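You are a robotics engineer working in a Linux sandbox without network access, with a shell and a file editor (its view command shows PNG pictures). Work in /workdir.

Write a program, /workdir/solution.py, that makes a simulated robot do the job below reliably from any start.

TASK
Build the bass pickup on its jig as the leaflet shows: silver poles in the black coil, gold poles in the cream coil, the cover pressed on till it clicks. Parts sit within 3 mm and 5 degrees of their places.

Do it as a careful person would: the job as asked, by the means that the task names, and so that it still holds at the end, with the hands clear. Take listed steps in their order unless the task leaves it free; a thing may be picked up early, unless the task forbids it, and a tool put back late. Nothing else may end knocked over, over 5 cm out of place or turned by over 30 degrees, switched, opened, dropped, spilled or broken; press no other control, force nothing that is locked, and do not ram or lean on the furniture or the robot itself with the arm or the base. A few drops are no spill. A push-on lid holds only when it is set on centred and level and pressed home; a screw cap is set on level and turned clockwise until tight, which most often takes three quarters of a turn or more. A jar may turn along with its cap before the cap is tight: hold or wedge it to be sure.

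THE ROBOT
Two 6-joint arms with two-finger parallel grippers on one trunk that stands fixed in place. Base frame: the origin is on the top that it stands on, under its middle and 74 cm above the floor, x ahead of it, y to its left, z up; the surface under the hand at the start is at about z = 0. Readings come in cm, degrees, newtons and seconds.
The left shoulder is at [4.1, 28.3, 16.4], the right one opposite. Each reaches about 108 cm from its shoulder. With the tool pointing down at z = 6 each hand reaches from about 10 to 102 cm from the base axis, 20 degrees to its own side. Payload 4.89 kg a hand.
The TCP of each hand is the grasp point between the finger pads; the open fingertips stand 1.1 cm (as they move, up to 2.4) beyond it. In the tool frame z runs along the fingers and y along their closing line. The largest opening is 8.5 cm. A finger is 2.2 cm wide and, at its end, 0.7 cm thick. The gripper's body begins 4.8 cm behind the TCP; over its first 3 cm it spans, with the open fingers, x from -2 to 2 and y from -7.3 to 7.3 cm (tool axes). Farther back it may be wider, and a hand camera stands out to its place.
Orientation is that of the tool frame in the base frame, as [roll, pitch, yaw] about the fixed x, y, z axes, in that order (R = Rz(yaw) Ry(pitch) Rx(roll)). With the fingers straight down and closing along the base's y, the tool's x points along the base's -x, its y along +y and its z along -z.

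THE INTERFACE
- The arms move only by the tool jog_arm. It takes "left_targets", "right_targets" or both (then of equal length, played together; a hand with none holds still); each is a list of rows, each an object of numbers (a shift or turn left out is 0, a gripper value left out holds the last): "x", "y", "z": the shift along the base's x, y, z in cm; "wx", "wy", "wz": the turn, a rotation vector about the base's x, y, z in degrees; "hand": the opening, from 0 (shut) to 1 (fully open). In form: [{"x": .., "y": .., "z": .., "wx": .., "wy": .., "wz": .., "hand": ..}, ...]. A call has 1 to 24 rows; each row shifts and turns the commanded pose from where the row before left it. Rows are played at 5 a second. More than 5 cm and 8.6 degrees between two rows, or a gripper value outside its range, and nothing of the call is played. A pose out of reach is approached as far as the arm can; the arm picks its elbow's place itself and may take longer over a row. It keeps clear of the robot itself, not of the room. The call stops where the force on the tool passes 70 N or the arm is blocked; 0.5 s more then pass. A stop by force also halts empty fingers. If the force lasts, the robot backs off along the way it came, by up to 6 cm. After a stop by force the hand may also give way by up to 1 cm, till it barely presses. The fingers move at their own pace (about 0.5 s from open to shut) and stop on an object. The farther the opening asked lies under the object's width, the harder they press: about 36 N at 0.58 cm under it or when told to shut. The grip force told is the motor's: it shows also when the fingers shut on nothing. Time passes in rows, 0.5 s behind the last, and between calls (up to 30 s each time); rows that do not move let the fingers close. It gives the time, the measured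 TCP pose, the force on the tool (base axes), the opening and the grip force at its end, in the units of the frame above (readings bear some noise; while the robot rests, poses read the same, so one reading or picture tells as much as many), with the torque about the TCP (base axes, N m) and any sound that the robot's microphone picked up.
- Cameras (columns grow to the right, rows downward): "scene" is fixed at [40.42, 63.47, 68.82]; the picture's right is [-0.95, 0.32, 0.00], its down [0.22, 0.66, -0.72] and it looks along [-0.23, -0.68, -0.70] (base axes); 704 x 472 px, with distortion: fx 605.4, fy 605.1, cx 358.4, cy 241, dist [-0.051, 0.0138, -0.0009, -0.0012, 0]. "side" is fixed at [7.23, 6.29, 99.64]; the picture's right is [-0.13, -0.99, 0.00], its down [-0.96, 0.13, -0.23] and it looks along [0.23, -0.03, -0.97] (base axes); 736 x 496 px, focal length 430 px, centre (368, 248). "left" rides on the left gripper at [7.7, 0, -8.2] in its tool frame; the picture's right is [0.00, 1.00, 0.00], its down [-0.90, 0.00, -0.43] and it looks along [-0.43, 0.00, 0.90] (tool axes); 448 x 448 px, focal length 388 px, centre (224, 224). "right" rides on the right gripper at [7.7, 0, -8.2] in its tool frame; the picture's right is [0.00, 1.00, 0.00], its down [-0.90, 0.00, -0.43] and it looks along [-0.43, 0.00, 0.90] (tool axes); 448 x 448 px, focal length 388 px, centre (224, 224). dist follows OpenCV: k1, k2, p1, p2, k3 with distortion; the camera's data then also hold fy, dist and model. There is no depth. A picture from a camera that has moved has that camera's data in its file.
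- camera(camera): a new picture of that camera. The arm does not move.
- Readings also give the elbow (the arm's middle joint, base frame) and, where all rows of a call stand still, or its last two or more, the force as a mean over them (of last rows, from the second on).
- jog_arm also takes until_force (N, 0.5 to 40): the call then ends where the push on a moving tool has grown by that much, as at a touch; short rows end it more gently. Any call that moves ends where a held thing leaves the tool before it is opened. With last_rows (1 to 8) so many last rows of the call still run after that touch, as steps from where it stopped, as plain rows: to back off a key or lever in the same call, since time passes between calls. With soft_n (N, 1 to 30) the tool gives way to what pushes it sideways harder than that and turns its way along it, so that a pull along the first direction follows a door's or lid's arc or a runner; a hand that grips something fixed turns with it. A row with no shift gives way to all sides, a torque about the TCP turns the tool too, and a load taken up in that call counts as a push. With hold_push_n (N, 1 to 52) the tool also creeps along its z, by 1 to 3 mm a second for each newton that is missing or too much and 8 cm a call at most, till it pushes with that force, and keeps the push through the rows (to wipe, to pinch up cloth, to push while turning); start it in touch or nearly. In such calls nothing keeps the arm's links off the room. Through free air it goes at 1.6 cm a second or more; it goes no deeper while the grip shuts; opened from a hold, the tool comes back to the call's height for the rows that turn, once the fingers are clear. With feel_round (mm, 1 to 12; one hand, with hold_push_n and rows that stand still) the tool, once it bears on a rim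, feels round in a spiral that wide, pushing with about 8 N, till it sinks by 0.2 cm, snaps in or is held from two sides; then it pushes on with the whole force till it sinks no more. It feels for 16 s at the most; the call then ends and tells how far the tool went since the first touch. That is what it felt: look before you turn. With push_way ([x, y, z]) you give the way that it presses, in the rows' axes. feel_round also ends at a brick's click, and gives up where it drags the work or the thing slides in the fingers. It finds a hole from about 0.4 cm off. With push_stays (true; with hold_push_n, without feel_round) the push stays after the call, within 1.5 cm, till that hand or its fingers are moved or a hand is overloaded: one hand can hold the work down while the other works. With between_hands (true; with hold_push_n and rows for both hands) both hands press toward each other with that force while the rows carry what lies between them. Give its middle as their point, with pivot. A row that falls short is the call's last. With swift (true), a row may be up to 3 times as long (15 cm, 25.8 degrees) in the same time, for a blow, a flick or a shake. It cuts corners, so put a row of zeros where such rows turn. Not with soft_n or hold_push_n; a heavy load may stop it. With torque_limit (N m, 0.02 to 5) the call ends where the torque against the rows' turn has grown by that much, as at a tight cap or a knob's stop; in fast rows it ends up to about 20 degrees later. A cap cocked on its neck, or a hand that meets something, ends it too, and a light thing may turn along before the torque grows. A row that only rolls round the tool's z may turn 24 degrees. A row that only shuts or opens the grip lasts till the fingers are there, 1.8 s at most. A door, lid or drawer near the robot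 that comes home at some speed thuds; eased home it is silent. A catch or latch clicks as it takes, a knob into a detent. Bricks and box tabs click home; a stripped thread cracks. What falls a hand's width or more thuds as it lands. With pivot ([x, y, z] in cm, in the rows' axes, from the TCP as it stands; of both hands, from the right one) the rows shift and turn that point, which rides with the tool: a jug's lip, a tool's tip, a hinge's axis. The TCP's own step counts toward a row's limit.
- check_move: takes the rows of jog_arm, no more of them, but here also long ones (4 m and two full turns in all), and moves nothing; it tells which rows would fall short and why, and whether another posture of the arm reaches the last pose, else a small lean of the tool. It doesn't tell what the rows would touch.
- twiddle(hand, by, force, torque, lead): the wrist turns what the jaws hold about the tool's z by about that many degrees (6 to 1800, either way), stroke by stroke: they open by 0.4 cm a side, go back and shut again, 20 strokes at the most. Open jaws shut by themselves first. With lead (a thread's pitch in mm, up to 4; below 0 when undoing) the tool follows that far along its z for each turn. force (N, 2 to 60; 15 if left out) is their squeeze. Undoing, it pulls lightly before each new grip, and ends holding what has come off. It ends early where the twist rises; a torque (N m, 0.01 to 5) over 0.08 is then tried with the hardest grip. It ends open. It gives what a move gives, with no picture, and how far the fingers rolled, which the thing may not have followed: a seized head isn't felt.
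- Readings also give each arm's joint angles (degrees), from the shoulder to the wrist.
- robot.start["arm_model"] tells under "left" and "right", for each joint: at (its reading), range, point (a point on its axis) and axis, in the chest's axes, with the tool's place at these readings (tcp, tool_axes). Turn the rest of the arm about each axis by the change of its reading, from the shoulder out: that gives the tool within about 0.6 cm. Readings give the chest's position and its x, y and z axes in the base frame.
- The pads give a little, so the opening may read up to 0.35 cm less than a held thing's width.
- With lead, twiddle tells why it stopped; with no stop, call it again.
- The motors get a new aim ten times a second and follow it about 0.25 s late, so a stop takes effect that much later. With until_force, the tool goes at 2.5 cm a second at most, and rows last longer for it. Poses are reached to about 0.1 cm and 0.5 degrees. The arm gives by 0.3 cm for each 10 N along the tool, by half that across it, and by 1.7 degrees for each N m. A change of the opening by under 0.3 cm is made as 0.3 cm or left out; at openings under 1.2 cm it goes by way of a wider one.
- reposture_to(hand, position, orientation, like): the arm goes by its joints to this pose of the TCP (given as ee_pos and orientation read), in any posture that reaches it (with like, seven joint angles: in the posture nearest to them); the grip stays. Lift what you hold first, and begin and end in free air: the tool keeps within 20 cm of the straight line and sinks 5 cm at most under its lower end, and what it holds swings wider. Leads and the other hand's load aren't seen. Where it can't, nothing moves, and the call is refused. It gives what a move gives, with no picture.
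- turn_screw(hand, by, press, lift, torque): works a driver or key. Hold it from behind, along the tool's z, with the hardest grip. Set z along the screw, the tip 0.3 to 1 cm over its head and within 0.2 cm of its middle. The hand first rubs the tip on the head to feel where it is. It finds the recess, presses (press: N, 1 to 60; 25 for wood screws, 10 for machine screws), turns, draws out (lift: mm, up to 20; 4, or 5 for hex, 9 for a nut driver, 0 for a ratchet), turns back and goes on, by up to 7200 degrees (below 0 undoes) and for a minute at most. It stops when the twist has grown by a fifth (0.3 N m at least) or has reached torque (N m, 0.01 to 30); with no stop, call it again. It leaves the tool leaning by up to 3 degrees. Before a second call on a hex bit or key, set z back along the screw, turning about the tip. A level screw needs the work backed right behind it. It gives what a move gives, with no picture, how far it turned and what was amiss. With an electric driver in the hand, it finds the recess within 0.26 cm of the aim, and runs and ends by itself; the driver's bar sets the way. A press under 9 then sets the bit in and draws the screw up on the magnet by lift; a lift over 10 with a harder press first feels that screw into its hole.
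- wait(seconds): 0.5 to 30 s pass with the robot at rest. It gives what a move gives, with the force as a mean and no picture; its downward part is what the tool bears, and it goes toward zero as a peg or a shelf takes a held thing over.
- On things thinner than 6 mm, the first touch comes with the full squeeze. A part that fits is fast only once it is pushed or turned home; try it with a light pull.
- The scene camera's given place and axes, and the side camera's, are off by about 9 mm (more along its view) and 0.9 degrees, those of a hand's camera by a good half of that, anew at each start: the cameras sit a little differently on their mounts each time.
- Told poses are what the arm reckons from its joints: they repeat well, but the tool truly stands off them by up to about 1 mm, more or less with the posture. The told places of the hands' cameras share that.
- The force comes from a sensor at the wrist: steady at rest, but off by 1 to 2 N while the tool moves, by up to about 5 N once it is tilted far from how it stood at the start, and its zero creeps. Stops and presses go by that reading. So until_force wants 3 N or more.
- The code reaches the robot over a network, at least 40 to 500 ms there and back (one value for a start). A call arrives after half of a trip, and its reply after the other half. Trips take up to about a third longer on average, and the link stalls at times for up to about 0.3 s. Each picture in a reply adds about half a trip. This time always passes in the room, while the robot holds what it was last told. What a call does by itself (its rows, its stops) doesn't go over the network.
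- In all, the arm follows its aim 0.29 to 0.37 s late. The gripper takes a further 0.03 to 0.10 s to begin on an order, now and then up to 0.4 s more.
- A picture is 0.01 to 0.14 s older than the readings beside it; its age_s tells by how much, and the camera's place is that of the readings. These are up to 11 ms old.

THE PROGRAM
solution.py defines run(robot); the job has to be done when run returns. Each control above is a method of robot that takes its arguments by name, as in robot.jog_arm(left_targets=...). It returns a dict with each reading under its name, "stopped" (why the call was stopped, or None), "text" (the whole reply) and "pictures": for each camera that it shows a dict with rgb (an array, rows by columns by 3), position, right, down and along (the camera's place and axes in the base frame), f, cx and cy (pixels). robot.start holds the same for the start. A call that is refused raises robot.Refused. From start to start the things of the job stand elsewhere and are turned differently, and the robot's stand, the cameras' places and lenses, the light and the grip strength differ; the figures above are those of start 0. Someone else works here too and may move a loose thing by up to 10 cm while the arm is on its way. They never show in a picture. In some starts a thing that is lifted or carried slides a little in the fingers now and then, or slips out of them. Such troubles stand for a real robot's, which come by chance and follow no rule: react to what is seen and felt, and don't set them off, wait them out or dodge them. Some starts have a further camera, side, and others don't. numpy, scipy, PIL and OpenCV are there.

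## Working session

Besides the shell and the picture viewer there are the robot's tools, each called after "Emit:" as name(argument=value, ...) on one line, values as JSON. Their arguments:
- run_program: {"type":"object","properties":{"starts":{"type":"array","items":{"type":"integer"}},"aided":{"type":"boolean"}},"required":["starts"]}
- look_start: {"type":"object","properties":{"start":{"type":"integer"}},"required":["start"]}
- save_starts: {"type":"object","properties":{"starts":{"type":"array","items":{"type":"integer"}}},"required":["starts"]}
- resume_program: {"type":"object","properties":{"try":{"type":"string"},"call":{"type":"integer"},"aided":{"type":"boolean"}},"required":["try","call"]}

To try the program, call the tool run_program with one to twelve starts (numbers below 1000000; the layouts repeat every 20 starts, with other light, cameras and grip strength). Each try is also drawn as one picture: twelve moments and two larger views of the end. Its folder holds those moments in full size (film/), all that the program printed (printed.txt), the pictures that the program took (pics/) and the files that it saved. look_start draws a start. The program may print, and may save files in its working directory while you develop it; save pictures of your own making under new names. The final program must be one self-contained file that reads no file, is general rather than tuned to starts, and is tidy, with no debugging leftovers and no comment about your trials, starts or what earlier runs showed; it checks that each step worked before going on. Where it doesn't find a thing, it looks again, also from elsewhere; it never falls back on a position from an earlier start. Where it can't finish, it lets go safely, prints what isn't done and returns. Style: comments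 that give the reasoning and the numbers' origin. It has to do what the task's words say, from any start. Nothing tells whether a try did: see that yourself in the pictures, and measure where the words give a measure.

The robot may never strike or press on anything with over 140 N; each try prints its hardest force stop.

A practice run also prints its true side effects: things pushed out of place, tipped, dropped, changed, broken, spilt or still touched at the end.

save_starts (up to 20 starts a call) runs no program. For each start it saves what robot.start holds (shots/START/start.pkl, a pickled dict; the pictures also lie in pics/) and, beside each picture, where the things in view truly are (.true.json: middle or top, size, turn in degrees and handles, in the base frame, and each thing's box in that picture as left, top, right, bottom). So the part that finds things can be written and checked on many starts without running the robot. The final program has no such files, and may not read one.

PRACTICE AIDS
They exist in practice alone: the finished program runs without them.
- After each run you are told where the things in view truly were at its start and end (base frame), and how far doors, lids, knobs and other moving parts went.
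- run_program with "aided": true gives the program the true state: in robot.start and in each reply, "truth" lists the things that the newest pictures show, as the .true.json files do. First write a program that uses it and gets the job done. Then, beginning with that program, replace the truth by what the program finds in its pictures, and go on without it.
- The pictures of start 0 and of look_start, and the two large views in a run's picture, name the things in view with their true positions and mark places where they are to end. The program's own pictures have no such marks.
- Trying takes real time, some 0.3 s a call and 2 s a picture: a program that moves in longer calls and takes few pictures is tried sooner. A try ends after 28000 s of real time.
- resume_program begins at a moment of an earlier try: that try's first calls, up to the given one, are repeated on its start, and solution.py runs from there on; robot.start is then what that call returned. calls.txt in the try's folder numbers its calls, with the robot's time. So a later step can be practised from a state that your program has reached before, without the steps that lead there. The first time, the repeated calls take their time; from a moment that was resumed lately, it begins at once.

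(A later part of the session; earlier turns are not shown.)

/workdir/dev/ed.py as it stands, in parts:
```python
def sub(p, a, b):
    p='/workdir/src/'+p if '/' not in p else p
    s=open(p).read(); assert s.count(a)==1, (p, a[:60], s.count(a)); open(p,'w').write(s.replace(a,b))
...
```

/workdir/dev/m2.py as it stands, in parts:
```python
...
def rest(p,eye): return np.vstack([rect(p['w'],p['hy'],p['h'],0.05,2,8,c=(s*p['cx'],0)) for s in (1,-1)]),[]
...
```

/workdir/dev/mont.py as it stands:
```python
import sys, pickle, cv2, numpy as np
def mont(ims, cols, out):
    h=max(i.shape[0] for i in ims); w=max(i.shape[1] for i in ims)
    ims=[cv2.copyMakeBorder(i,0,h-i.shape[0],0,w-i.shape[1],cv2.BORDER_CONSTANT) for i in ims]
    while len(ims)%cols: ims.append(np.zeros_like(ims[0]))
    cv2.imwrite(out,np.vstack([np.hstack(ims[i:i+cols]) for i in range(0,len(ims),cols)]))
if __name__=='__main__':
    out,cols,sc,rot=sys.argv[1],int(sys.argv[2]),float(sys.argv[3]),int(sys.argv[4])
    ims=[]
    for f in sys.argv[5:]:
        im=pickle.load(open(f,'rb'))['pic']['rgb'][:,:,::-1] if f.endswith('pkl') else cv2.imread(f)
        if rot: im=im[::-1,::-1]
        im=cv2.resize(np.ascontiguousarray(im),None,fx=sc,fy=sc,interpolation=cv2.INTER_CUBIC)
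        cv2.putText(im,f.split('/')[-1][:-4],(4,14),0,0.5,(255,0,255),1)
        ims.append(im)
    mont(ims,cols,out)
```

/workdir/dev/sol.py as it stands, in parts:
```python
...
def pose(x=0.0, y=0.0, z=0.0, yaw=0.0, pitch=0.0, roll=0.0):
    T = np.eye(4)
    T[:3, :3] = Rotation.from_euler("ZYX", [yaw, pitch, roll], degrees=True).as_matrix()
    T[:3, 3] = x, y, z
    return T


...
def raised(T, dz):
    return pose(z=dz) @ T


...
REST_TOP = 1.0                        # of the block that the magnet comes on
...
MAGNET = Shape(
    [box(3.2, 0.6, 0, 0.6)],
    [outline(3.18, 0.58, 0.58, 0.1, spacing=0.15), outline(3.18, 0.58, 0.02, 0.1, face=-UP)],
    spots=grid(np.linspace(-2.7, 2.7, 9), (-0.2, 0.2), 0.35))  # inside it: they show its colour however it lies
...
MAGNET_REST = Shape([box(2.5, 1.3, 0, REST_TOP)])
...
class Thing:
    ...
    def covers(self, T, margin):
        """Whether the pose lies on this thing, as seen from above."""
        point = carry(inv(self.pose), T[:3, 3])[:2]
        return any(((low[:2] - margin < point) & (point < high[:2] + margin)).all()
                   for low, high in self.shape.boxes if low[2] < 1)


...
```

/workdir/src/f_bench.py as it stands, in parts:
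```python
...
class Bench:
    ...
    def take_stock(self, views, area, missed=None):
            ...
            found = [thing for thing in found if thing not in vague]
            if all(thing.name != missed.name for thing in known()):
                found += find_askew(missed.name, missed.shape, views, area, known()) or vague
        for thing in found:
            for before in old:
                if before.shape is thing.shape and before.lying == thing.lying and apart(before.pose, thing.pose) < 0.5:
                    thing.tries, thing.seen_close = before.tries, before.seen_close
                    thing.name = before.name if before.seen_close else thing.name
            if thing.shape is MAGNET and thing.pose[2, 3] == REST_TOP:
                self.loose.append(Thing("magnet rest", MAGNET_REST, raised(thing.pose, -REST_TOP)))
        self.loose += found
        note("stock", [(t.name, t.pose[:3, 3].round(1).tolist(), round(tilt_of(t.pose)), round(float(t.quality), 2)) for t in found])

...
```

```bash
cd /workdir; ls runs/027_start11 runs/027_start11/film; cat runs/027_start11/printed.txt | tail; cat dev/show.py | head -40
```

```text
runs/027_start11:
calls.txt
film
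film.png
moves.txt
notes.txt
pics
printed.txt
shots.pkl
solution.py

runs/027_start11/film:
00_0s.png
01_25s.png
02_56s.png
03_84s.png
04_110s.png
05_165s.png
06_225s.png
07_288s.png
08_363s.png
09_454s.png
10_596s.png
11_700s.png
Setback: the magnet was dropped on purpose.
Setback: the magnet isn't where it was.
Stopped: no magnet was found that can be taken. Not done: magnet, black coil, cream coil, silver pole, gold pole, cover.
pictures 73 cpu 130
# usage: show.py run out cols scale idx[:x,y,half] ...   draws the last fit of each shape
import sys, pickle, numpy as np, cv2
sys.path.insert(0,'/workdir/dev')
import sol
from sol import *
from mont import mont
sol.POLE_ENDS=sol.POLE_FACE
def views_of(run):
    S=pickle.load(open(f'/workdir/runs/{run}/shots.pkl','rb'))
    for s in S:
        l=Lens(s['pic'],s['tool'])
        if isinstance(s['lens'],dict): vars(l).update(s['lens'])
        else: l.error,l.balance=s['lens']
        s['view']=View(s['pic'],l,s['tool'],s['gap'])
    return S
def overlay(s, fits, sc=1.0, crop=None, draw=True):
    v=s['view']; im=np.ascontiguousarray(s['pic']['rgb'][:,:,::-1])
    off=np.zeros(2); size=int(448*sc)
    if crop is not None:
        off=np.array(crop[:2])-crop[2]; sc=size/(2*crop[2])
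    M=np.array([[sc,0,-off[0]*sc],[0,sc,-off[1]*sc]])
    im=cv2.warpAffine(im,M,(size,size),flags=cv2.INTER_CUBIC)
    im=(255*(im/255.)**0.75).astype(np.uint8)
    for f in fits if draw else []:
        pts,n,o,found=find_edges(v,getattr(sol,f['shape']),f['T'],f['solids'],2)
        if not len(pts): continue
        for p,ok in zip((v.project(carry(f['T'],pts))-off)*sc,found&(abs(o)<1)):
            cv2.circle(im,tuple(np.round(p*16).astype(int).tolist()),18,(255,255,0) if ok else (255,0,255),-1,cv2.LINE_AA,4)
    return np.ascontiguousarray(im[::-1,::-1])
if __name__=='__main__':
    run,out,cols,sc=sys.argv[1],sys.argv[2],int(sys.argv[3]),float(sys.argv[4])
    S=views_of(run); ims=[]
    for a in sys.argv[5:]:
        draw=not a.endswith('n'); a=a.rstrip('n')
        i,*c=a.split(':'); s=S[int(i)]
        fits=list({f['shape']:f for f in s['fits']}.values())
        crop=None
        if c and ',' in c[0]: crop=[float(x) for x in c[0].split(',')]
        elif c:
            f=s['fits'][int(c[1]) if len(c)>1 else 0]
```

View /workdir/runs/027_start11/film/11_700s.png

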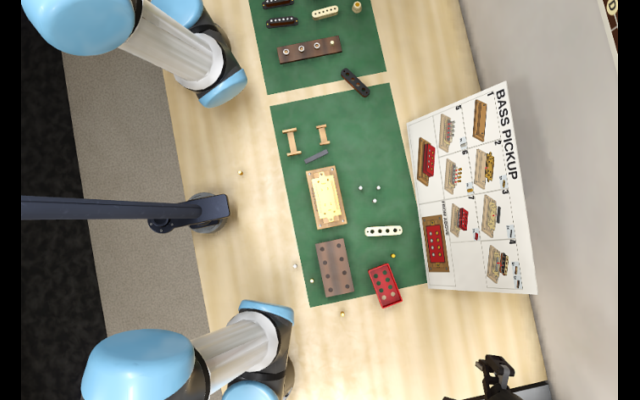

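```bash
cd /workdir; python3 dev/show.py 027_start11 view/a.png 3 1.0 46n 47n 48 49n 50n 51n
```

```text
(no output)
```

```bash
cd /workdir; cat src/d_search.py
```

```text
# ---------------------------------------------------------------- searching the bench

CELL = 0.1  # cm per pixel of a map; about what a survey picture resolves


def around(T, reach):
    """The area (x from, x to, y from, y to) within this reach of a pose."""
    return T[0, 3] - reach, T[0, 3] + reach, T[1, 3] - reach, T[1, 3] + reach


def bench_map(views, height, area):
    """The views, redrawn as seen from straight above on the plane at this height.

    Returns each cell's place, edge (a complex number: clearness, and twice the direction) and
    colour. Where views overlap, the steepest and nearest counts most.
    """
    x0, x1, y0, y1 = area
    xs, ys = np.meshgrid(np.arange(x0, x1, CELL), np.arange(y0, y1, CELL), indexing="ij")
    cells = np.dstack([xs, ys, np.full(xs.shape, height)])
    edges, colours, total = np.zeros(xs.shape, complex), np.zeros(cells.shape), np.full(xs.shape, 1e-9)
    for view in views:
        pixels = view.project(cells)
        sight = view.camera[:3, 3] - cells
        distance = np.linalg.norm(sight, axis=2)
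        weight = view.inside(pixels) * (view.sample(pixels, view.clear_of_fingers()) > 0.9)
        weight = weight * (sight[..., 2] / distance) ** 6 * (30 / distance) ** 2
        image = view.sample(pixels)
        slope = cv2.Sobel(image, cv2.CV_32F, 0, 1) / 8 + 1j * cv2.Sobel(image, cv2.CV_32F, 1, 0) / 8
        doubled = (slope ** 2).sum(2)
        edges += weight * doubled / (abs(doubled) + (1.5 * view.faint) ** 2)
        colours += weight[..., None] * image * view.lens.balance
        total += weight
    return cells, edges / total, np.maximum(colours / total[..., None], 0.01)


def peaks(scores, width, enough):
    """The cells that score enough, and more than any other in a square of this width; best first."""
    cells = np.argwhere((scores == ndimage.maximum_filter(scores, int(width / CELL))) & (scores > enough))
    return sorted(map(tuple, cells), key=lambda at: -scores[at])


def proposals(shape, views, area, lie):
    """Poses in the area for the shape lying like this, best first: its upper edges are matched at every turn."""
    rim = shape.edges_from(carry(inv(lie), 100 * UP))
    rim = np.c_[carry(lie, rim[:, :3]), rim[:, 3:6] @ lie[:3, :3].T]
    level = np.sort(rim[:, 2])[len(rim) // 2]
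    rim = rim[abs(rim[:, 2] - level) < 0.5]
    cells, edges, _ = bench_map(views, level, area)
    length = np.linalg.norm(rim[:, :2], axis=1).max()
    size = [fft.next_fast_len(n + int((length + 1) / CELL)) for n in edges.shape]
    blur = 0.6 + length / 8  # covers the 2 degrees by which the nearest turn can be off
    spectrum = fft.fft2(ndimage.gaussian_filter(edges, blur).astype(np.complex64), size)
    best, best_yaw = np.full(edges.shape, -np.inf), np.zeros(edges.shape)
    for yaw in [0] if length < 0.5 else range(0, 180, 4):
        along = carry(pose(yaw=yaw), rim[:, 3:6])
        at = np.round(carry(pose(yaw=yaw), rim[:, :3])[:, :2] / CELL).astype(int)
        kernel = np.zeros(size, np.complex64)
        np.add.at(kernel, tuple(at.T), -(along[:, 0] + 1j * along[:, 1]) ** 2 * blur / len(rim))
        score = fft.ifft2(spectrum * fft.fft2(kernel).conj()).real[:edges.shape[0], :edges.shape[1]]
        best_yaw[score > best] = yaw
        best = np.maximum(best, score)
    # True places score 0.35 and more, plain bench under 0.1.
    return [pose(*cells[at][:2], 0, best_yaw[at]) @ lie for at in peaks(best, 1.0, 0.15)]


def largest_patch(mask, least_area):
    labels, count = ndimage.label(ndimage.binary_opening(mask, iterations=2))
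    areas = np.bincount(labels.ravel(), minlength=2)[1:] * CELL ** 2
    return labels == areas.argmax() + 1 if areas.max() > least_area else None


def saturation(colour):
    return 1 - colour.min(-1) / colour.max(-1)


class Thing:
    def __init__(self, name, shape, T, quality=1.0):
        self.name, self.shape, self.pose, self.quality = name, shape, T, quality
        self.seen_close, self.tries = False, 0
        self.views = []  # of a thing that lies askew, the pictures that together give its pose

    @property
    def solid(self):
        return self.pose, self.shape.boxes

    @property
    def outside(self):
        return carry(self.pose, self.shape.skin)

    @property
    def middle(self):
        return self.pose @ pose(z=self.shape.size[2] / 2)

    @property
    def lying(self):
        return tilt_of(self.pose) > 35

    def covers(self, T, margin):
        """Whether the pose lies on this thing, as seen from above."""
        point = carry(inv(self.pose), T[:3, 3])[:2]
        return any(((low[:2] - margin < point) & (point < high[:2] + margin)).all()
                   for low, high in self.shape.boxes if low[2] < 1)


def find_jig(view, area):
    """The jig's pose as this one picture shows it, or None."""
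    fits = [fit(JIG, T, [view], FREE, reach=24) for T in proposals(JIG, [view], area, pose())[:3]]
    T, quality = max(fits, key=lambda result: result[1], default=(None, 0))
    return pose(*T[:3, 3], yaw_of(T)) if quality > 0.65 else None


def find_mount(lens, views, jig):
    """Finds how the camera sits from its views all round the jig. Returns the jig's pose and the agreement.

    A camera that sits off its told place shows the jig off by as much, in a direction that turns with the hand.
    That gives a first guess of the jig's place and the camera's shift, which the edges then refine.
    """
    lens.error = np.eye(4)
    seen = [(view.camera[:3, :3], T) for view in views if (T := find_jig(view, around(jig, 12))) is not None]
    if len(seen) > 2:
        slopes = np.vstack([np.c_[np.eye(3, 2), -axes] for axes, _ in seen])
        x, y, *shift = np.linalg.lstsq(slopes, np.concatenate([T[:3, 3] for _, T in seen]), rcond=None)[0]
        jig, lens.error = pose(x, y, 0, yaw_of(seen[0][1])), pose(*shift)
    for reach in 24, 16:
        jig, quality = fit(JIG, jig, views, JIG_LEEWAY, reach=reach, lens=lens)
    return jig, quality


def find_leaflet(views, area):
    """The leaflet's board, by the foot of its white paper. Its drawings look like the parts."""
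    cells, _, colours = bench_map(views, 0.0, area)
    # Most bright cells are the bench's pale wood, and paper is bluer than that by 0.3.
    bright, warmth = colours.min(2) > 0.6, np.log(colours[..., 0] / colours[..., 2])
    paper = largest_patch(bright & (warmth < np.median(warmth[bright]) - 0.18) & (cells[..., 0] > 35), 30)
    if paper is None:
        return None
    columns = np.flatnonzero(paper.any(0))[::3]
    foot = cells[paper.argmax(0)[columns], columns]
    slope, offset = stats.siegelslopes(foot[:, 0], foot[:, 1])
    middle, half = (foot[0, 1] + foot[-1, 1]) / 2, (foot[-1, 1] - foot[0, 1]) / 2 + 5
    # The board is 27 cm high and leans back by 0.7 cm for each cm up: a flight of steps.
    steps = [box(12 - 0.35 * z, half, z, z + 3, (11.5 + 0.35 * z, 0)) for z in range(0, 27, 3)]
    return Thing("leaflet", Shape(steps), pose(offset + slope * middle, middle, 0, -np.degrees(np.arctan(slope))))


def name_by_colour(shape, T, views, solids=()):
    """What an upright thing of this shape is, or None where its colour shows it to be something else.

    Colours count in units of the jig's green.
    """
    if shape in (RACK, PLATE_REST):
        return "rack" if shape is RACK else "plate rest"
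    if shape is POLE:
        # Seen from straight above, a top glares white; so the yellowest view decides.
        tops = np.array([colour_at(carry(T, shape.spots), [view], solids) for view in views])
        tops = tops[tops[:, 0] > (0.5 if len(views) > 1 else 0.15)]  # from close by it may mirror the dark hand
        if not len(tops):
            return None
        # From close by, silver stays under 0.2 and gold over 1.0; the bench's wood lies between.
        warmth = np.log(tops[:, 0] / tops[:, 2]).max()
        return "gold pole" if warmth > 0.7 else "silver pole" if warmth < 0.35 or len(views) > 1 else None
    colour = colour_at(carry(T, shape.spots), views, solids)
    red, green, blue = colour
    if shape is COVER:
        return "cover" if red > 1.7 * max(green, blue) else None
    if shape is COIL:
        return "black coil" if colour.max() < 0.7 else "cream coil" if colour.min() > 0.7 else None
    if shape is MAGNET:
        return "magnet" if saturation(colour) < 0.25 and 0.25 < green < 1.1 else None
    return "plate"


# For each shape: the height it comes at, how many to look for, and the agreement that true ones reach.
SOUGHT = [(COVER, 0, 1, 0.7), (RACK, 0, 1, 0.75), (COIL, 0, 2, 0.68), (MAGNET, REST_TOP, 1, 0.7),
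          (PLATE_REST, 0, 1, 0.75), (POLE, 0, 10, 0.6)]


def showing(views, T):
    return [view for view in views if view.inside(view.project(T[:3, 3]), margin=-30)]


def find_upright(views, area, known):
    """The things that stand upright in the area, apart from those that are known already."""
    found = []
    for shape, height, most, enough in SOUGHT:
        count, tries = sum(thing.shape is shape for thing in known), 0
        for guess in proposals(shape, views, area, pose(z=height)) if count < most else []:
            # The plate may lie over one of the larger things, and these may lie over a rest.
            others = [thing for thing in known + found
                      if shape is POLE or thing.shape not in (PLATE, PLATE_REST, MAGNET_REST)]
            seen_in, pieces = showing(views, guess), [guess @ pose(*solid.mean(0)) for solid in shape.boxes]
            if not seen_in or any(thing.covers(piece, 1.1 if thing.shape is POLE else 0.55)
                                  for thing in others for piece in pieces):
                continue
            solids = [thing.solid for thing in known + found if apart(thing.pose, guess) < 16]
            T, quality = fit(shape, guess, seen_in, FLAT if shape is POLE else LEVEL, solids, reach=4)
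            # The arm knows the bench's height better than the pictures do.
            base = height if T[2, 3] > height / 2 else 0
            name = quality > enough and abs(T[2, 3] - base) < 0.4 and name_by_colour(shape, T, seen_in, solids)
            if name and tilt_of(T) < 2:
                found.append(Thing(name, shape, raised(T, base - T[2, 3]), quality))
                count += 1
            tries += 1
            if count == most or tries > most + 12:
                break
    return found


def find_bars(views, area, ground):
    """Poles that lie on their side on the ground of this height, clearest first.

    A lying pole mirrors its surroundings and has a streak of glare, so its edges mislead. But its
    tint differs from that on all four sides of it, in light as in shadow.
    """
    cells, _, colours = bench_map(views, ground + 0.65, area)  # between its axis and its top
    logs = cv2.GaussianBlur(np.log(colours + 0.03).astype(np.float32), (0, 0), 1.0)
    tints = logs - 0.85 * logs.mean(2, keepdims=True)
    sides = list(itertools.product((-0.6, 0, 0.6), (0.65, -0.65)))
    inside, outside = [(-0.9, 0), (0.9, 0)] + [(x, 0) for x, _ in sides], [(-1.3, 0), (1.3, 0)] + sides

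    def tint_at(yaw, x, y):
        dx, dy, _ = carry(pose(yaw=yaw), [x, y, 0]) / CELL
        return cv2.warpAffine(tints, np.array([[1, 0, -dy], [0, 1, -dx]]), tints.shape[1::-1],
                              borderMode=cv2.BORDER_REPLICATE)

    best, best_yaw = np.zeros(tints.shape[:2]), np.zeros(tints.shape[:2])
    for yaw in range(0, 180, 6):
        inner, outer = (np.array([tint_at(yaw, *spot) for spot in spots]) for spots in (inside, outside))
        steps = np.linalg.norm(inner - outer, axis=3)
        uneven = np.linalg.norm(inner - inner.mean(0), axis=3).max(0)
        # The weakest side tells whether it is a bar at all, the mean of all sides where its middle is.
        score = np.sqrt(np.maximum(steps.min(0) - uneven, 0) * steps.mean(0))
        best_yaw[score > best] = yaw
        best = np.maximum(best, score)
    found = []
    for i, j in peaks(best, 2.0, 0.12):  # the faintest is silver on the bench's wood, at 0.15 to 0.25
        red, green, blue = logs[i, j]
        # Silver is plain white and gold yellow; the bench's wood lies between them, 0.25 to 0.4 warm.
        silver = red - blue < 0.17 and abs(red - green) < 0.1 and green > -0.4
        gold = red - blue > 0.5 and 0.05 < red - green < 0.4 and green > -0.7
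        # A thing's own edges can mimic a bar: one on top must be twice as clear, or whiter than the cream coil.
        if (silver or gold) and (ground < 0.1 or best[i, j] > 0.25 or red - blue < 0.03):
            T = pose(*cells[i, j, :2], ground + POLE_WIDTH / 2, best_yaw[i, j] + 90, roll=90) @ pose(z=-1.1)
            found.append(Thing("silver pole" if silver else "gold pole", POLE, T))
    return found


def find_strayed_poles(views, area, known):
    """Poles that lie on their side, on the bench or on top of a thing, or that stand on top of one."""
    x0, x1, y0, y1 = area
    poles, solids = find_bars(views, area, 0), [thing.solid for thing in known]
    for thing in known:
        ground = thing.pose[2, 3] + thing.shape.boxes[0][1, 2]
        if thing.shape.size[0] < 5 or thing.shape.size[2] > 4 or thing.lying:
            continue
        if not (x0 < thing.pose[0, 3] < x1 and y0 < thing.pose[1, 3] < y1):
            continue
        patch = around(thing.pose, 8.5)
        on_top = find_bars(views, patch, ground)
        for guess in proposals(POLE, views, patch, pose(z=ground))[:12]:
            seen_in = showing(views, guess)
            T, quality = fit(POLE, guess, seen_in, FLAT, solids, reach=4) if len(seen_in) > 1 else (guess, 0)
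            name = quality > 0.75 and name_by_colour(POLE, T, seen_in, solids)
            on_top += [Thing(name, POLE, T)] if name else []
        poles += [pole for pole in on_top if thing.covers(pole.middle, 0)]
    found = []
    for pole in poles:
        if distance_to(carry(pole.pose, np.outer([0.4, 1.1, 1.8], UP)), solids) > 0.3:
            found.append(pole)
            solids.append(pole.solid)
    return found


def about_middle(shape, T):
    return pose(z=shape.size[2] / 2) @ T @ pose(z=-shape.size[2] / 2)


def clearance(points, solids):
    """How far the points are from the bench or a thing; below 0 if they are sunk into one."""
    return min(points[:, 2].min(), distance_to(points, solids))


def fit_askew(shape, guess, views, solids):
    if shape is not MAGNET:
        return fit(shape, guess, views, FREE, solids)
    # The magnet's edges lie so close together that they hardly show its roll and its height.
    # It is kept flat or on edge, and let down onto what bears it.
    T, quality = fit(shape, guess, views, FREE * [1, 1, 1, 0.06, 1, 1], solids, reach=4)
    points = carry(T, shape.skin)
    drop = min(points[:, 2].min(), max(distance_to(points, solids), 0))
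    return raised(T, -drop) if drop < 0.4 else T, quality


def find_askew(name, shape, views, area, known):
    """One of the larger parts, which may lean on something, lie on it, or lie on its side. A list of one or none."""
    solids = [thing.solid for thing in known]
    bearers = [thing.solid for thing in known if thing.name != "leaflet"]

    def plausible(T, slack):
        """Whether it has its colour, and is on the bench or on a thing but sunk into neither."""
        points, seen_in = carry(T, shape.skin), showing(views, T)
        # A coil on its side shows its winding, which is alike in both; and the plate may hide what bears it.
        return (seen_in and (shape is COIL and abs(T[2, 2]) < 0.8 or name_by_colour(shape, T, seen_in) == name)
                and clearance(points, solids) > -slack
                and clearance(points, bearers) < slack + (2.2 if shape is PLATE else 0))

    def ranked(guesses):
        fits = [fit_askew(shape, T, showing(views, T), solids) for T in guesses]
        return sorted((result for result in fits if plausible(result[0], 0.4)), key=lambda result: -result[1])

    def best_fit(lies):
        guesses = []
        # The things on the bench offer ledges up to the finished pickup's height.
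        for lie, ledge in itertools.product(lies, (0, 1.1, 2.3, 3.4, 4.5)):
            # Any straight edge looks somewhat like the magnet, so it may come far down the list.
            likely = (T for T in proposals(shape, views, area, raised(lie, ledge))[:80] if plausible(T, 1.5))
            guesses += itertools.islice(likely, 8 if shape is MAGNET else 3)
        best = ranked(guesses)[:3]
        tilts = [pose(pitch=12 * s) for s in SIGNS] + [pose(roll=18 * s) for s in SIGNS if shape is not MAGNET]
        best += ranked([T @ about_middle(shape, tilt) for T, _ in best for tilt in tilts])
        return max(best, key=lambda result: result[1], default=(None, 0))

    _, width, height = shape.size
    sides, overturned = {PLATE: (), COVER: SIGNS}.get(shape, (1,)), about_middle(shape, pose(roll=180))
    T, quality = best_fit([pose()] + [pose(0, s * height / 2, width / 2, roll=90 * s) for s in sides])
    if shape not in (PLATE, COVER):  # the others are alike above and below
        T = T @ overturned if quality and T[2, 2] < 0 else T
    elif quality < 0.7:
        # On its back it shows only its outline, which fits an upright one too: so that is tried last.
        T, quality = best_fit([overturned])
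    if quality < 0.7:
        return []
    note("askew", name, round(quality, 2), T[:3, 3].round(1), round(tilt_of(T)))
    thing = Thing(name, shape, T, quality)
    thing.views = showing(views, T)
    return [thing]
```

```bash
cd /workdir; python3 - <<'E'
import sys; sys.path.insert(0,'dev')
from ed import sub
sub('f_bench.py','''            if thing.shape is MAGNET and thing.pose[2, 3] == REST_TOP:
                self.loose.append(Thing("magnet rest", MAGNET_REST, raised(thing.pose, -REST_TOP)))
''','''            if thing.shape is MAGNET:  # it hides its rest, which is only inferred from its height
                self.loose = [rest for rest in self.loose if not (rest.shape is MAGNET_REST and rest.covers(thing.pose, 0))]
                if thing.pose[2, 3] == REST_TOP:
                    self.loose.append(Thing("magnet rest", MAGNET_REST, raised(thing.pose, -REST_TOP)))
''')
E
grep -v -E " (jig|base|error|held|gap|set) " runs/027_start1/notes.txt | cut -c1-150 | sed -n 8,140p
```

```text
#21 put down plate 68 2.0 135 [33.7 17.1  9. ]
#21 FLIPPED plate
#24 askew plate 1.0 [32.8 17.8  1.7] 180
#24 stock [('plate', [32.8, 17.8, 1.7], 180, 1.0), ('black coil', [44.7, 22.0, 0.0], 0, 0.97), ('silver pole', [29.8, 10.6, 0.0], 0, 0.7), ('gold pole
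#24 plan right cover [13.2 -7.2  0. ] tilt 0 cost -0.31 lean 45 1.2 bench 5.38
#25 close cover cover 0.98 [0.00 -0.01 0.00 | -0.0 0.0 -0.2] [1.58 0.33 0.37]
#26 close cover cover 0.87 [0.00 0.03 0.00 | 0.0 -0.0 -0.1] [1.45 0.41 0.46]
#26 put down cover 68 1.0 135 [ 40.6 -24.    7.8]
#26 FLIPPED cover
#29 askew cover 0.96 [ 41.8 -24.9   2.2] 179
#29 stock [('cover', [41.8, -24.9, 2.2], 179, 0.96)]
#29 ===== plate
#29 plan left plate [32.8 17.8  1.7] tilt 180 cost -0.69 lean 45 1.2 bench 5.5
#30 close plate plate 1.0 [-0.01 -0.00 0.01 | 0.1 0.3 -0.0] [1.41 1.17 0.49]
#30 put down plate 68 2.0 135 [35.9 18.6  9.1]
#33 askew plate 0.98 [35.9 19.9  0.1] 0
#33 stock [('plate', [35.9, 19.9, 0.1], 0, 0.98), ('black coil', [44.8, 22.1, 0.0], 0, 0.95), ('silver pole', [29.9, 10.6, 0.0], 0, 0.8), ('gold pole'
#33 plan left plate [35.9 19.9  0.1] tilt 0 cost -0.67 lean 0 1.2 seat 4.5
#34 close plate plate 0.99 [-0.00 0.01 -0.01 | 0.1 0.1 0.0] [1.37 1.13 0.45]
#35 close plate plate 0.94 [-0.01 0.00 0.02 | 0.3 -0.1 -0.0] [1.17 0.93 0.35]
#38 seated? plate plate 0.86 [0.03 0.02 0.12] [-0.02 -0.03 -0.10 | -0.3 0.1 0.0]
#41 stock [('black coil', [44.7, 22.1, 0.0], 0, 0.97), ('silver pole', [29.9, 10.6, 0.0], 0, 0.9), ('gold pole', [39.3, 9.3, 0.0], 0, 0.87)]
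#41 ===== magnet
#41 plan left magnet [19.6 15.3  1. ] tilt 0 cost -0.12 lean 0 1.2 seat 1.2
#42 close magnet magnet 0.96 [-0.00 0.02 -0.00 | -0.0 -0.0 0.4] [0.48 0.48 0.54]
#43 close magnet magnet 0.88 [-0.05 -0.01 0.00 | 0.0 0.0 -0.0] [0.34 0.34 0.38]
#43 DROP magnet [28.6  0.3  9.5]
#43 SETBACK the magnet was dropped on purpose
#45 seated? magnet False 0.3 [0.08 0.03 0.55] [-0.02 -0.03 -0.45 | -8.0 0.2 -0.2]
#48 stock [('silver pole', [21.7, -6.0, 0.0], 0, 0.8), ('gold pole', [36.1, -8.4, 0.0], 0, 0.88), ('gold pole', [39.3, 9.3, 0.0], 0, 0.84), ('silver p
#58 askew magnet 0.77 [15.8  4.3  0.4] 7
#58 stock [('cream coil', [43.9, -9.7, 0.0], 0, 0.97), ('black coil', [44.7, 22.1, 0.0], 0, 0.92), ('plate rest', [13.0, 19.9, 0.0], 0, 0.97), ('silve
#58 plan left magnet [15.8  4.3  0.4] tilt 7 cost -0.60 lean 7 1.2 seat 1.2
#59 close magnet magnet 0.61 [0.03 -0.02 -0.03 | 0.1 0.6 0.3] [0.39 0.35 0.37]
#59 SETBACK the magnet isn't where it was
#62 askew magnet 0.93 [15.3  4.2  0.6] 90
#62 stock [('silver pole', [21.8, -6.0, 0.0], 0, 0.81), ('silver pole', [19.7, 9.1, 0.0], 0, 0.84), ('magnet', [15.3, 4.2, 0.6], 90, 0.93)]
#62 plan right magnet [15.3  4.2  0.6] tilt 90 cost -0.55 lean 0 1.2 bench 0.6
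#63 close magnet magnet 0.96 [-0.00 -0.00 0.00 | 0.0 -0.0 -0.1] [0.3  0.3  0.32]
#63 put down magnet 45 2.0 90 [ 16.6 -11.    2.9]
#66 askew magnet 0.9 [ 18.2 -11.1   0.6] 89
#66 stock [('silver pole', [21.7, -6.0, 0.0], 0, 0.72), ('magnet', [18.2, -11.1, 0.6], 89, 0.9)]
#66 plan right magnet [ 18.2 -11.1   0.6] tilt 89 cost -0.63 lean 1 1.2 bench 0.6
#67 close magnet magnet 0.89 [-0.02 0.11 0.04 | -0.4 0.7 3.0] [0.42 0.42 0.47]
#67 put down magnet 45 2.0 90 [ 16.6 -11.1   2.9]
#70 askew magnet 0.91 [ 18.4 -11.    0.7] 89
#70 stock [('silver pole', [21.7, -6.0, 0.0], 0, 0.74), ('magnet', [18.4, -11.0, 0.7], 89, 0.91)]
#70 plan right magnet [ 18.4 -11.    0.7] tilt 89 cost -0.63 lean 2 1.2 bench 0.6
#71 close magnet magnet 0.97 [-0.01 -0.09 0.00 | 0.1 -0.4 -1.6] [0.43 0.44 0.49]
#71 put down magnet 45 2.0 90 [ 16.6 -11.    2.9]
#74 askew magnet 0.95 [ 18.2 -11.    0.6] 89
#74 stock [('silver pole', [21.7, -6.0, 0.0], 0, 0.68), ('magnet', [18.2, -11.0, 0.6], 89, 0.95)]
#74 plan right magnet [ 18.2 -11.    0.6] tilt 89 cost -0.64 lean 1 1.2 bench 0.6
#75 close magnet magnet 0.89 [0.00 0.04 -0.01 | -0.7 0.2 0.8] [0.43 0.43 0.48]
#75 put down magnet 45 2.0 90 [ 16.6 -11.    2.9]
#78 askew magnet 0.86 [ 18.3 -11.    0.7] 89
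#78 stock [('silver pole', [21.7, -6.0, 0.0], 0, 0.7), ('magnet', [18.3, -11.0, 0.7], 89, 0.86)]
#78 plan right magnet [ 18.3 -11.    0.7] tilt 89 cost -0.64 lean 1 1.2 bench 0.6
#79 close magnet magnet 0.97 [-0.01 -0.04 0.01 | -0.5 0.2 0.8] [0.44 0.44 0.5 ]
#79 put down magnet 45 2.0 90 [ 16.6 -11.    2.9]
#82 askew magnet 0.93 [ 18.2 -11.    0.7] 89
#82 stock [('silver pole', [21.7, -6.0, 0.0], 0, 0.71), ('magnet', [18.2, -11.0, 0.7], 89, 0.93)]
#82 plan right magnet [ 18.2 -11.    0.7] tilt 89 cost -0.64 lean 1 1.2 bench 0.6
#83 close magnet magnet 0.92 [-0.02 0.03 0.01 | -0.6 0.1 0.6] [0.48 0.48 0.54]
#83 put down magnet 45 2.0 90 [ 16.6 -11.    2.9]
#86 askew magnet 0.84 [ 18.2 -11.    0.7] 89
#86 stock [('silver pole', [21.7, -6.0, 0.0], 0, 0.7), ('magnet', [18.2, -11.0, 0.7], 89, 0.84)]
#86 plan right magnet [ 18.2 -11.    0.7] tilt 89 cost -0.64 lean 2 1.2 bench 0.6
#87 close magnet magnet 0.96 [0.01 0.04 0.07 | -0.2 -0.2 -0.8] [0.42 0.42 0.47]
#87 put down magnet 45 2.0 90 [ 16.6 -11.    2.9]
#90 stock [('magnet', [17.9, -11.0, 0.0], 0, 0.97), ('silver pole', [21.7, -6.0, 0.0], 0, 0.71)]
#90 plan right magnet [ 17.9 -11.    0. ] tilt 0 cost -0.64 lean 0 1.2 seat 1.2
#91 close magnet magnet 0.97 [0.04 0.03 -0.00 | 0.0 -0.0 -0.3] [0.47 0.47 0.53]
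#92 close magnet magnet 0.84 [-0.01 -0.02 0.00 | -0.0 -0.0 -0.0] [0.3  0.3  0.34]
#92 DROP magnet [27.9 -3.4  8.5]
#92 SETBACK the magnet was dropped on purpose
#94 seated? magnet False 0.28 [0.08 0.03 0.45] [0.03 -0.06 -0.29 | -7.1 -1.5 0.2]
#97 stock [('magnet', [22.6, -5.0, 0.0], 0, 1.0), ('silver pole', [21.7, -6.0, 0.0], 0, 0.75), ('gold pole', [36.0, -8.5, 0.0], 0, 0.96), ('silver pol
#97 plan right magnet [22.6 -5.   0. ] tilt 0 cost 0.62 lean 0 1.2 bench 1.2
#98 close magnet magnet 1.0 [0.01 -0.03 -0.00 | -0.0 0.0 0.1] [0.38 0.38 0.42]
#99 close magnet magnet 0.95 [-0.02 -0.02 0.00 | 0.0 -0.0 0.1] [0.36 0.35 0.39]
#99 put down magnet 0 2.0 0 [16.  -1.8  2.5]
#102 stock [('magnet', [18.0, -2.0, 0.0], 0, 0.99), ('silver pole', [21.7, -6.0, 0.0], 0, 0.98), ('silver pole', [19.7, 9.1, 0.0], 0, 0.91)]
#102 plan right magnet [18. -2.  0.] tilt 0 cost -0.53 lean 0 1.2 seat 1.2
#103 close magnet magnet 1.0 [-0.01 0.01 -0.00 | 0.0 -0.0 0.2] [0.5  0.5  0.55]
#104 close magnet magnet 0.99 [-0.01 -0.01 -0.00 | 0.0 0.0 -0.1] [0.41 0.41 0.46]
#107 seated? magnet magnet 0.94 [0.07 0.04 0.13] [0.03 -0.04 -0.07 | -3.9 -0.5 0.5]
#107 ===== black coil
#107 plan left black coil [44.7 22.1  0. ] tilt 0 cost -0.68 lean 0 1.2 seat 2.3
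#108 close black coil black coil 0.95 [-0.04 -0.04 0.00 | 0.0 0.0 -0.0] [0.15 0.15 0.15]
#109 close black coil black coil 0.89 [-0.01 0.00 0.00 | -0.0 0.0 -0.0] [0.14 0.13 0.12]
#112 seated? black coil black coil 0.95 [0.08 0.02 0.1 ] [-0.02 -0.08 -0.06 | -1.8 0.2 -0.0]
#112 ===== cream coil
#112 plan right cream coil [43.9 -9.7  0. ] tilt 0 cost -0.65 lean 0 1.2 seat 2.3
#113 close cream coil cream coil 0.99 [0.01 -0.01 0.00 | -0.0 -0.0 0.1] [1.57 1.48 1.24]
#114 close cream coil cream coil 0.91 [0.06 -0.03 0.00 | -0.0 -0.0 -0.1] [1.37 1.27 1.05]
#117 seated? cream coil cream coil 0.96 [0.07 0.02 0.06] [-0.01 -0.06 -0.01 | -1.6 -0.2 0.1]
#117 ===== silver pole
#117 plan right silver pole [21.7 -6.   0. ] tilt 0 cost -0.63 lean 0 1.2 seat 0.95
#118 close silver pole silver pole 0.93 [-0.01 -0.00 0.00 | 0.0 0.0 0.0] [0.98 0.97 1.  ]
#119 close silver pole silver pole 0.97 [0.07 0.04 0.00 | -0.0 0.0 -0.0] [0.73 0.68 0.66]
#121 seated? silver pole silver pole 1.0 [0.   0.   0.07] [-0.00 -0.00 0.07 | 0.0 -0.0 0.0]
#121 ===== silver pole
#121 plan left silver pole [19.7  9.1  0. ] tilt 0 cost -0.65 lean 0 1.2 seat 0.95
#122 close silver pole silver pole 0.87 [0.02 0.03 0.00 | 0.0 0.0 -0.0] [0.97 0.97 1.  ]
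#123 close silver pole silver pole 0.87 [0.01 -0.06 0.00 | -0.0 -0.0 -0.0] [0.65 0.6  0.57]
#125 seated? silver pole silver pole 0.75 [0.01 0.   0.03] [0.00 0.01 0.03 | -0.0 0.0 0.0]
#125 ===== silver pole
#125 plan right silver pole [37. -1.  0.] tilt 0 cost -0.60 lean 0 1.2 seat 0.95
#126 close silver pole silver pole 0.93 [-0.01 -0.02 0.00 | 0.0 -0.0 -0.0] [0.88 0.86 0.84]
#127 close silver pole silver pole 0.97 [0.07 0.02 0.00 | -0.0 0.0 -0.0] [0.75 0.7  0.66]
#129 seated? silver pole silver pole 1.0 [0.   0.   0.01] [-0.00 -0.00 0.01 | 0.0 -0.0 -0.0]
#129 ===== silver pole
#129 plan left silver pole [29.9 10.6  0. ] tilt 0 cost -0.66 lean 0 1.2 seat 0.95
#130 close silver pole silver pole 0.9 [-0.00 0.00 0.00 | -0.0 0.0 -0.0] [0.93 0.91 0.91]
#131 close silver pole silver pole 0.9 [0.04 -0.01 0.00 | -0.0 0.0 0.0] [0.9  0.85 0.83]
#133 seated? silver pole silver pole 1.0 [0.   0.   0.02] [0.00 -0.00 0.02 | 0.0 0.0 -0.0]
#133 ===== gold pole
#133 plan right gold pole [42.1 -3.1  0. ] tilt 0 cost -0.62 lean 0 1.2 seat 0.95
#134 close gold pole gold pole 1.0 [-0.05 -0.04 0.00 | 0.0 0.0 -0.0] [1.12 0.77 0.14]
#135 close gold pole gold pole 0.97 [0.05 0.01 0.00 | -0.0 0.0 -0.0] [1.22 0.83 0.15]
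#137 seated? gold pole gold pole 1.0 [0.01 0.   0.01] [-0.00 -0.01 -0.01 | 0.0 0.0 -0.0]
#137 ===== gold pole
#137 plan right gold pole [ 20.7 -25.2   0. ] tilt 0 cost -0.60 lean 12 1.2 seat 0.95
#138 close gold pole gold pole 0.92 [-0.06 -0.05 -0.00 | -0.0 0.0 -0.0] [1.41 1.07 0.24]
#139 close gold pole gold pole 0.79 [0.08 0.01 0.00 | -0.0 0.0 0.0] [0.38 0.22 0.02]
#141 seated? gold pole gold pole 0.92 [0. 0. 0.] [0.00 0.00 -0.00 | -0.0 0.0 0.0]
#141 ===== gold pole
#141 plan right gold pole [36.  -8.5  0. ] tilt 0 cost -0.64 lean 0 1.2 seat 0.95
#142 close gold pole gold pole 1.0 [0.00 -0.00 0.00 | 0.0 -0.0 -0.0] [1.04 0.71 0.12]
#143 close gold pole gold pole 0.97 [0.02 0.01 0.00 | -0.0 0.0 -0.0] [1.06 0.71 0.11]
#145 seated? gold pole gold pole 0.96 [0.   0.   0.01] [0.00 0.00 0.01 | -0.0 0.0 0.0]
#145 ===== gold pole
```

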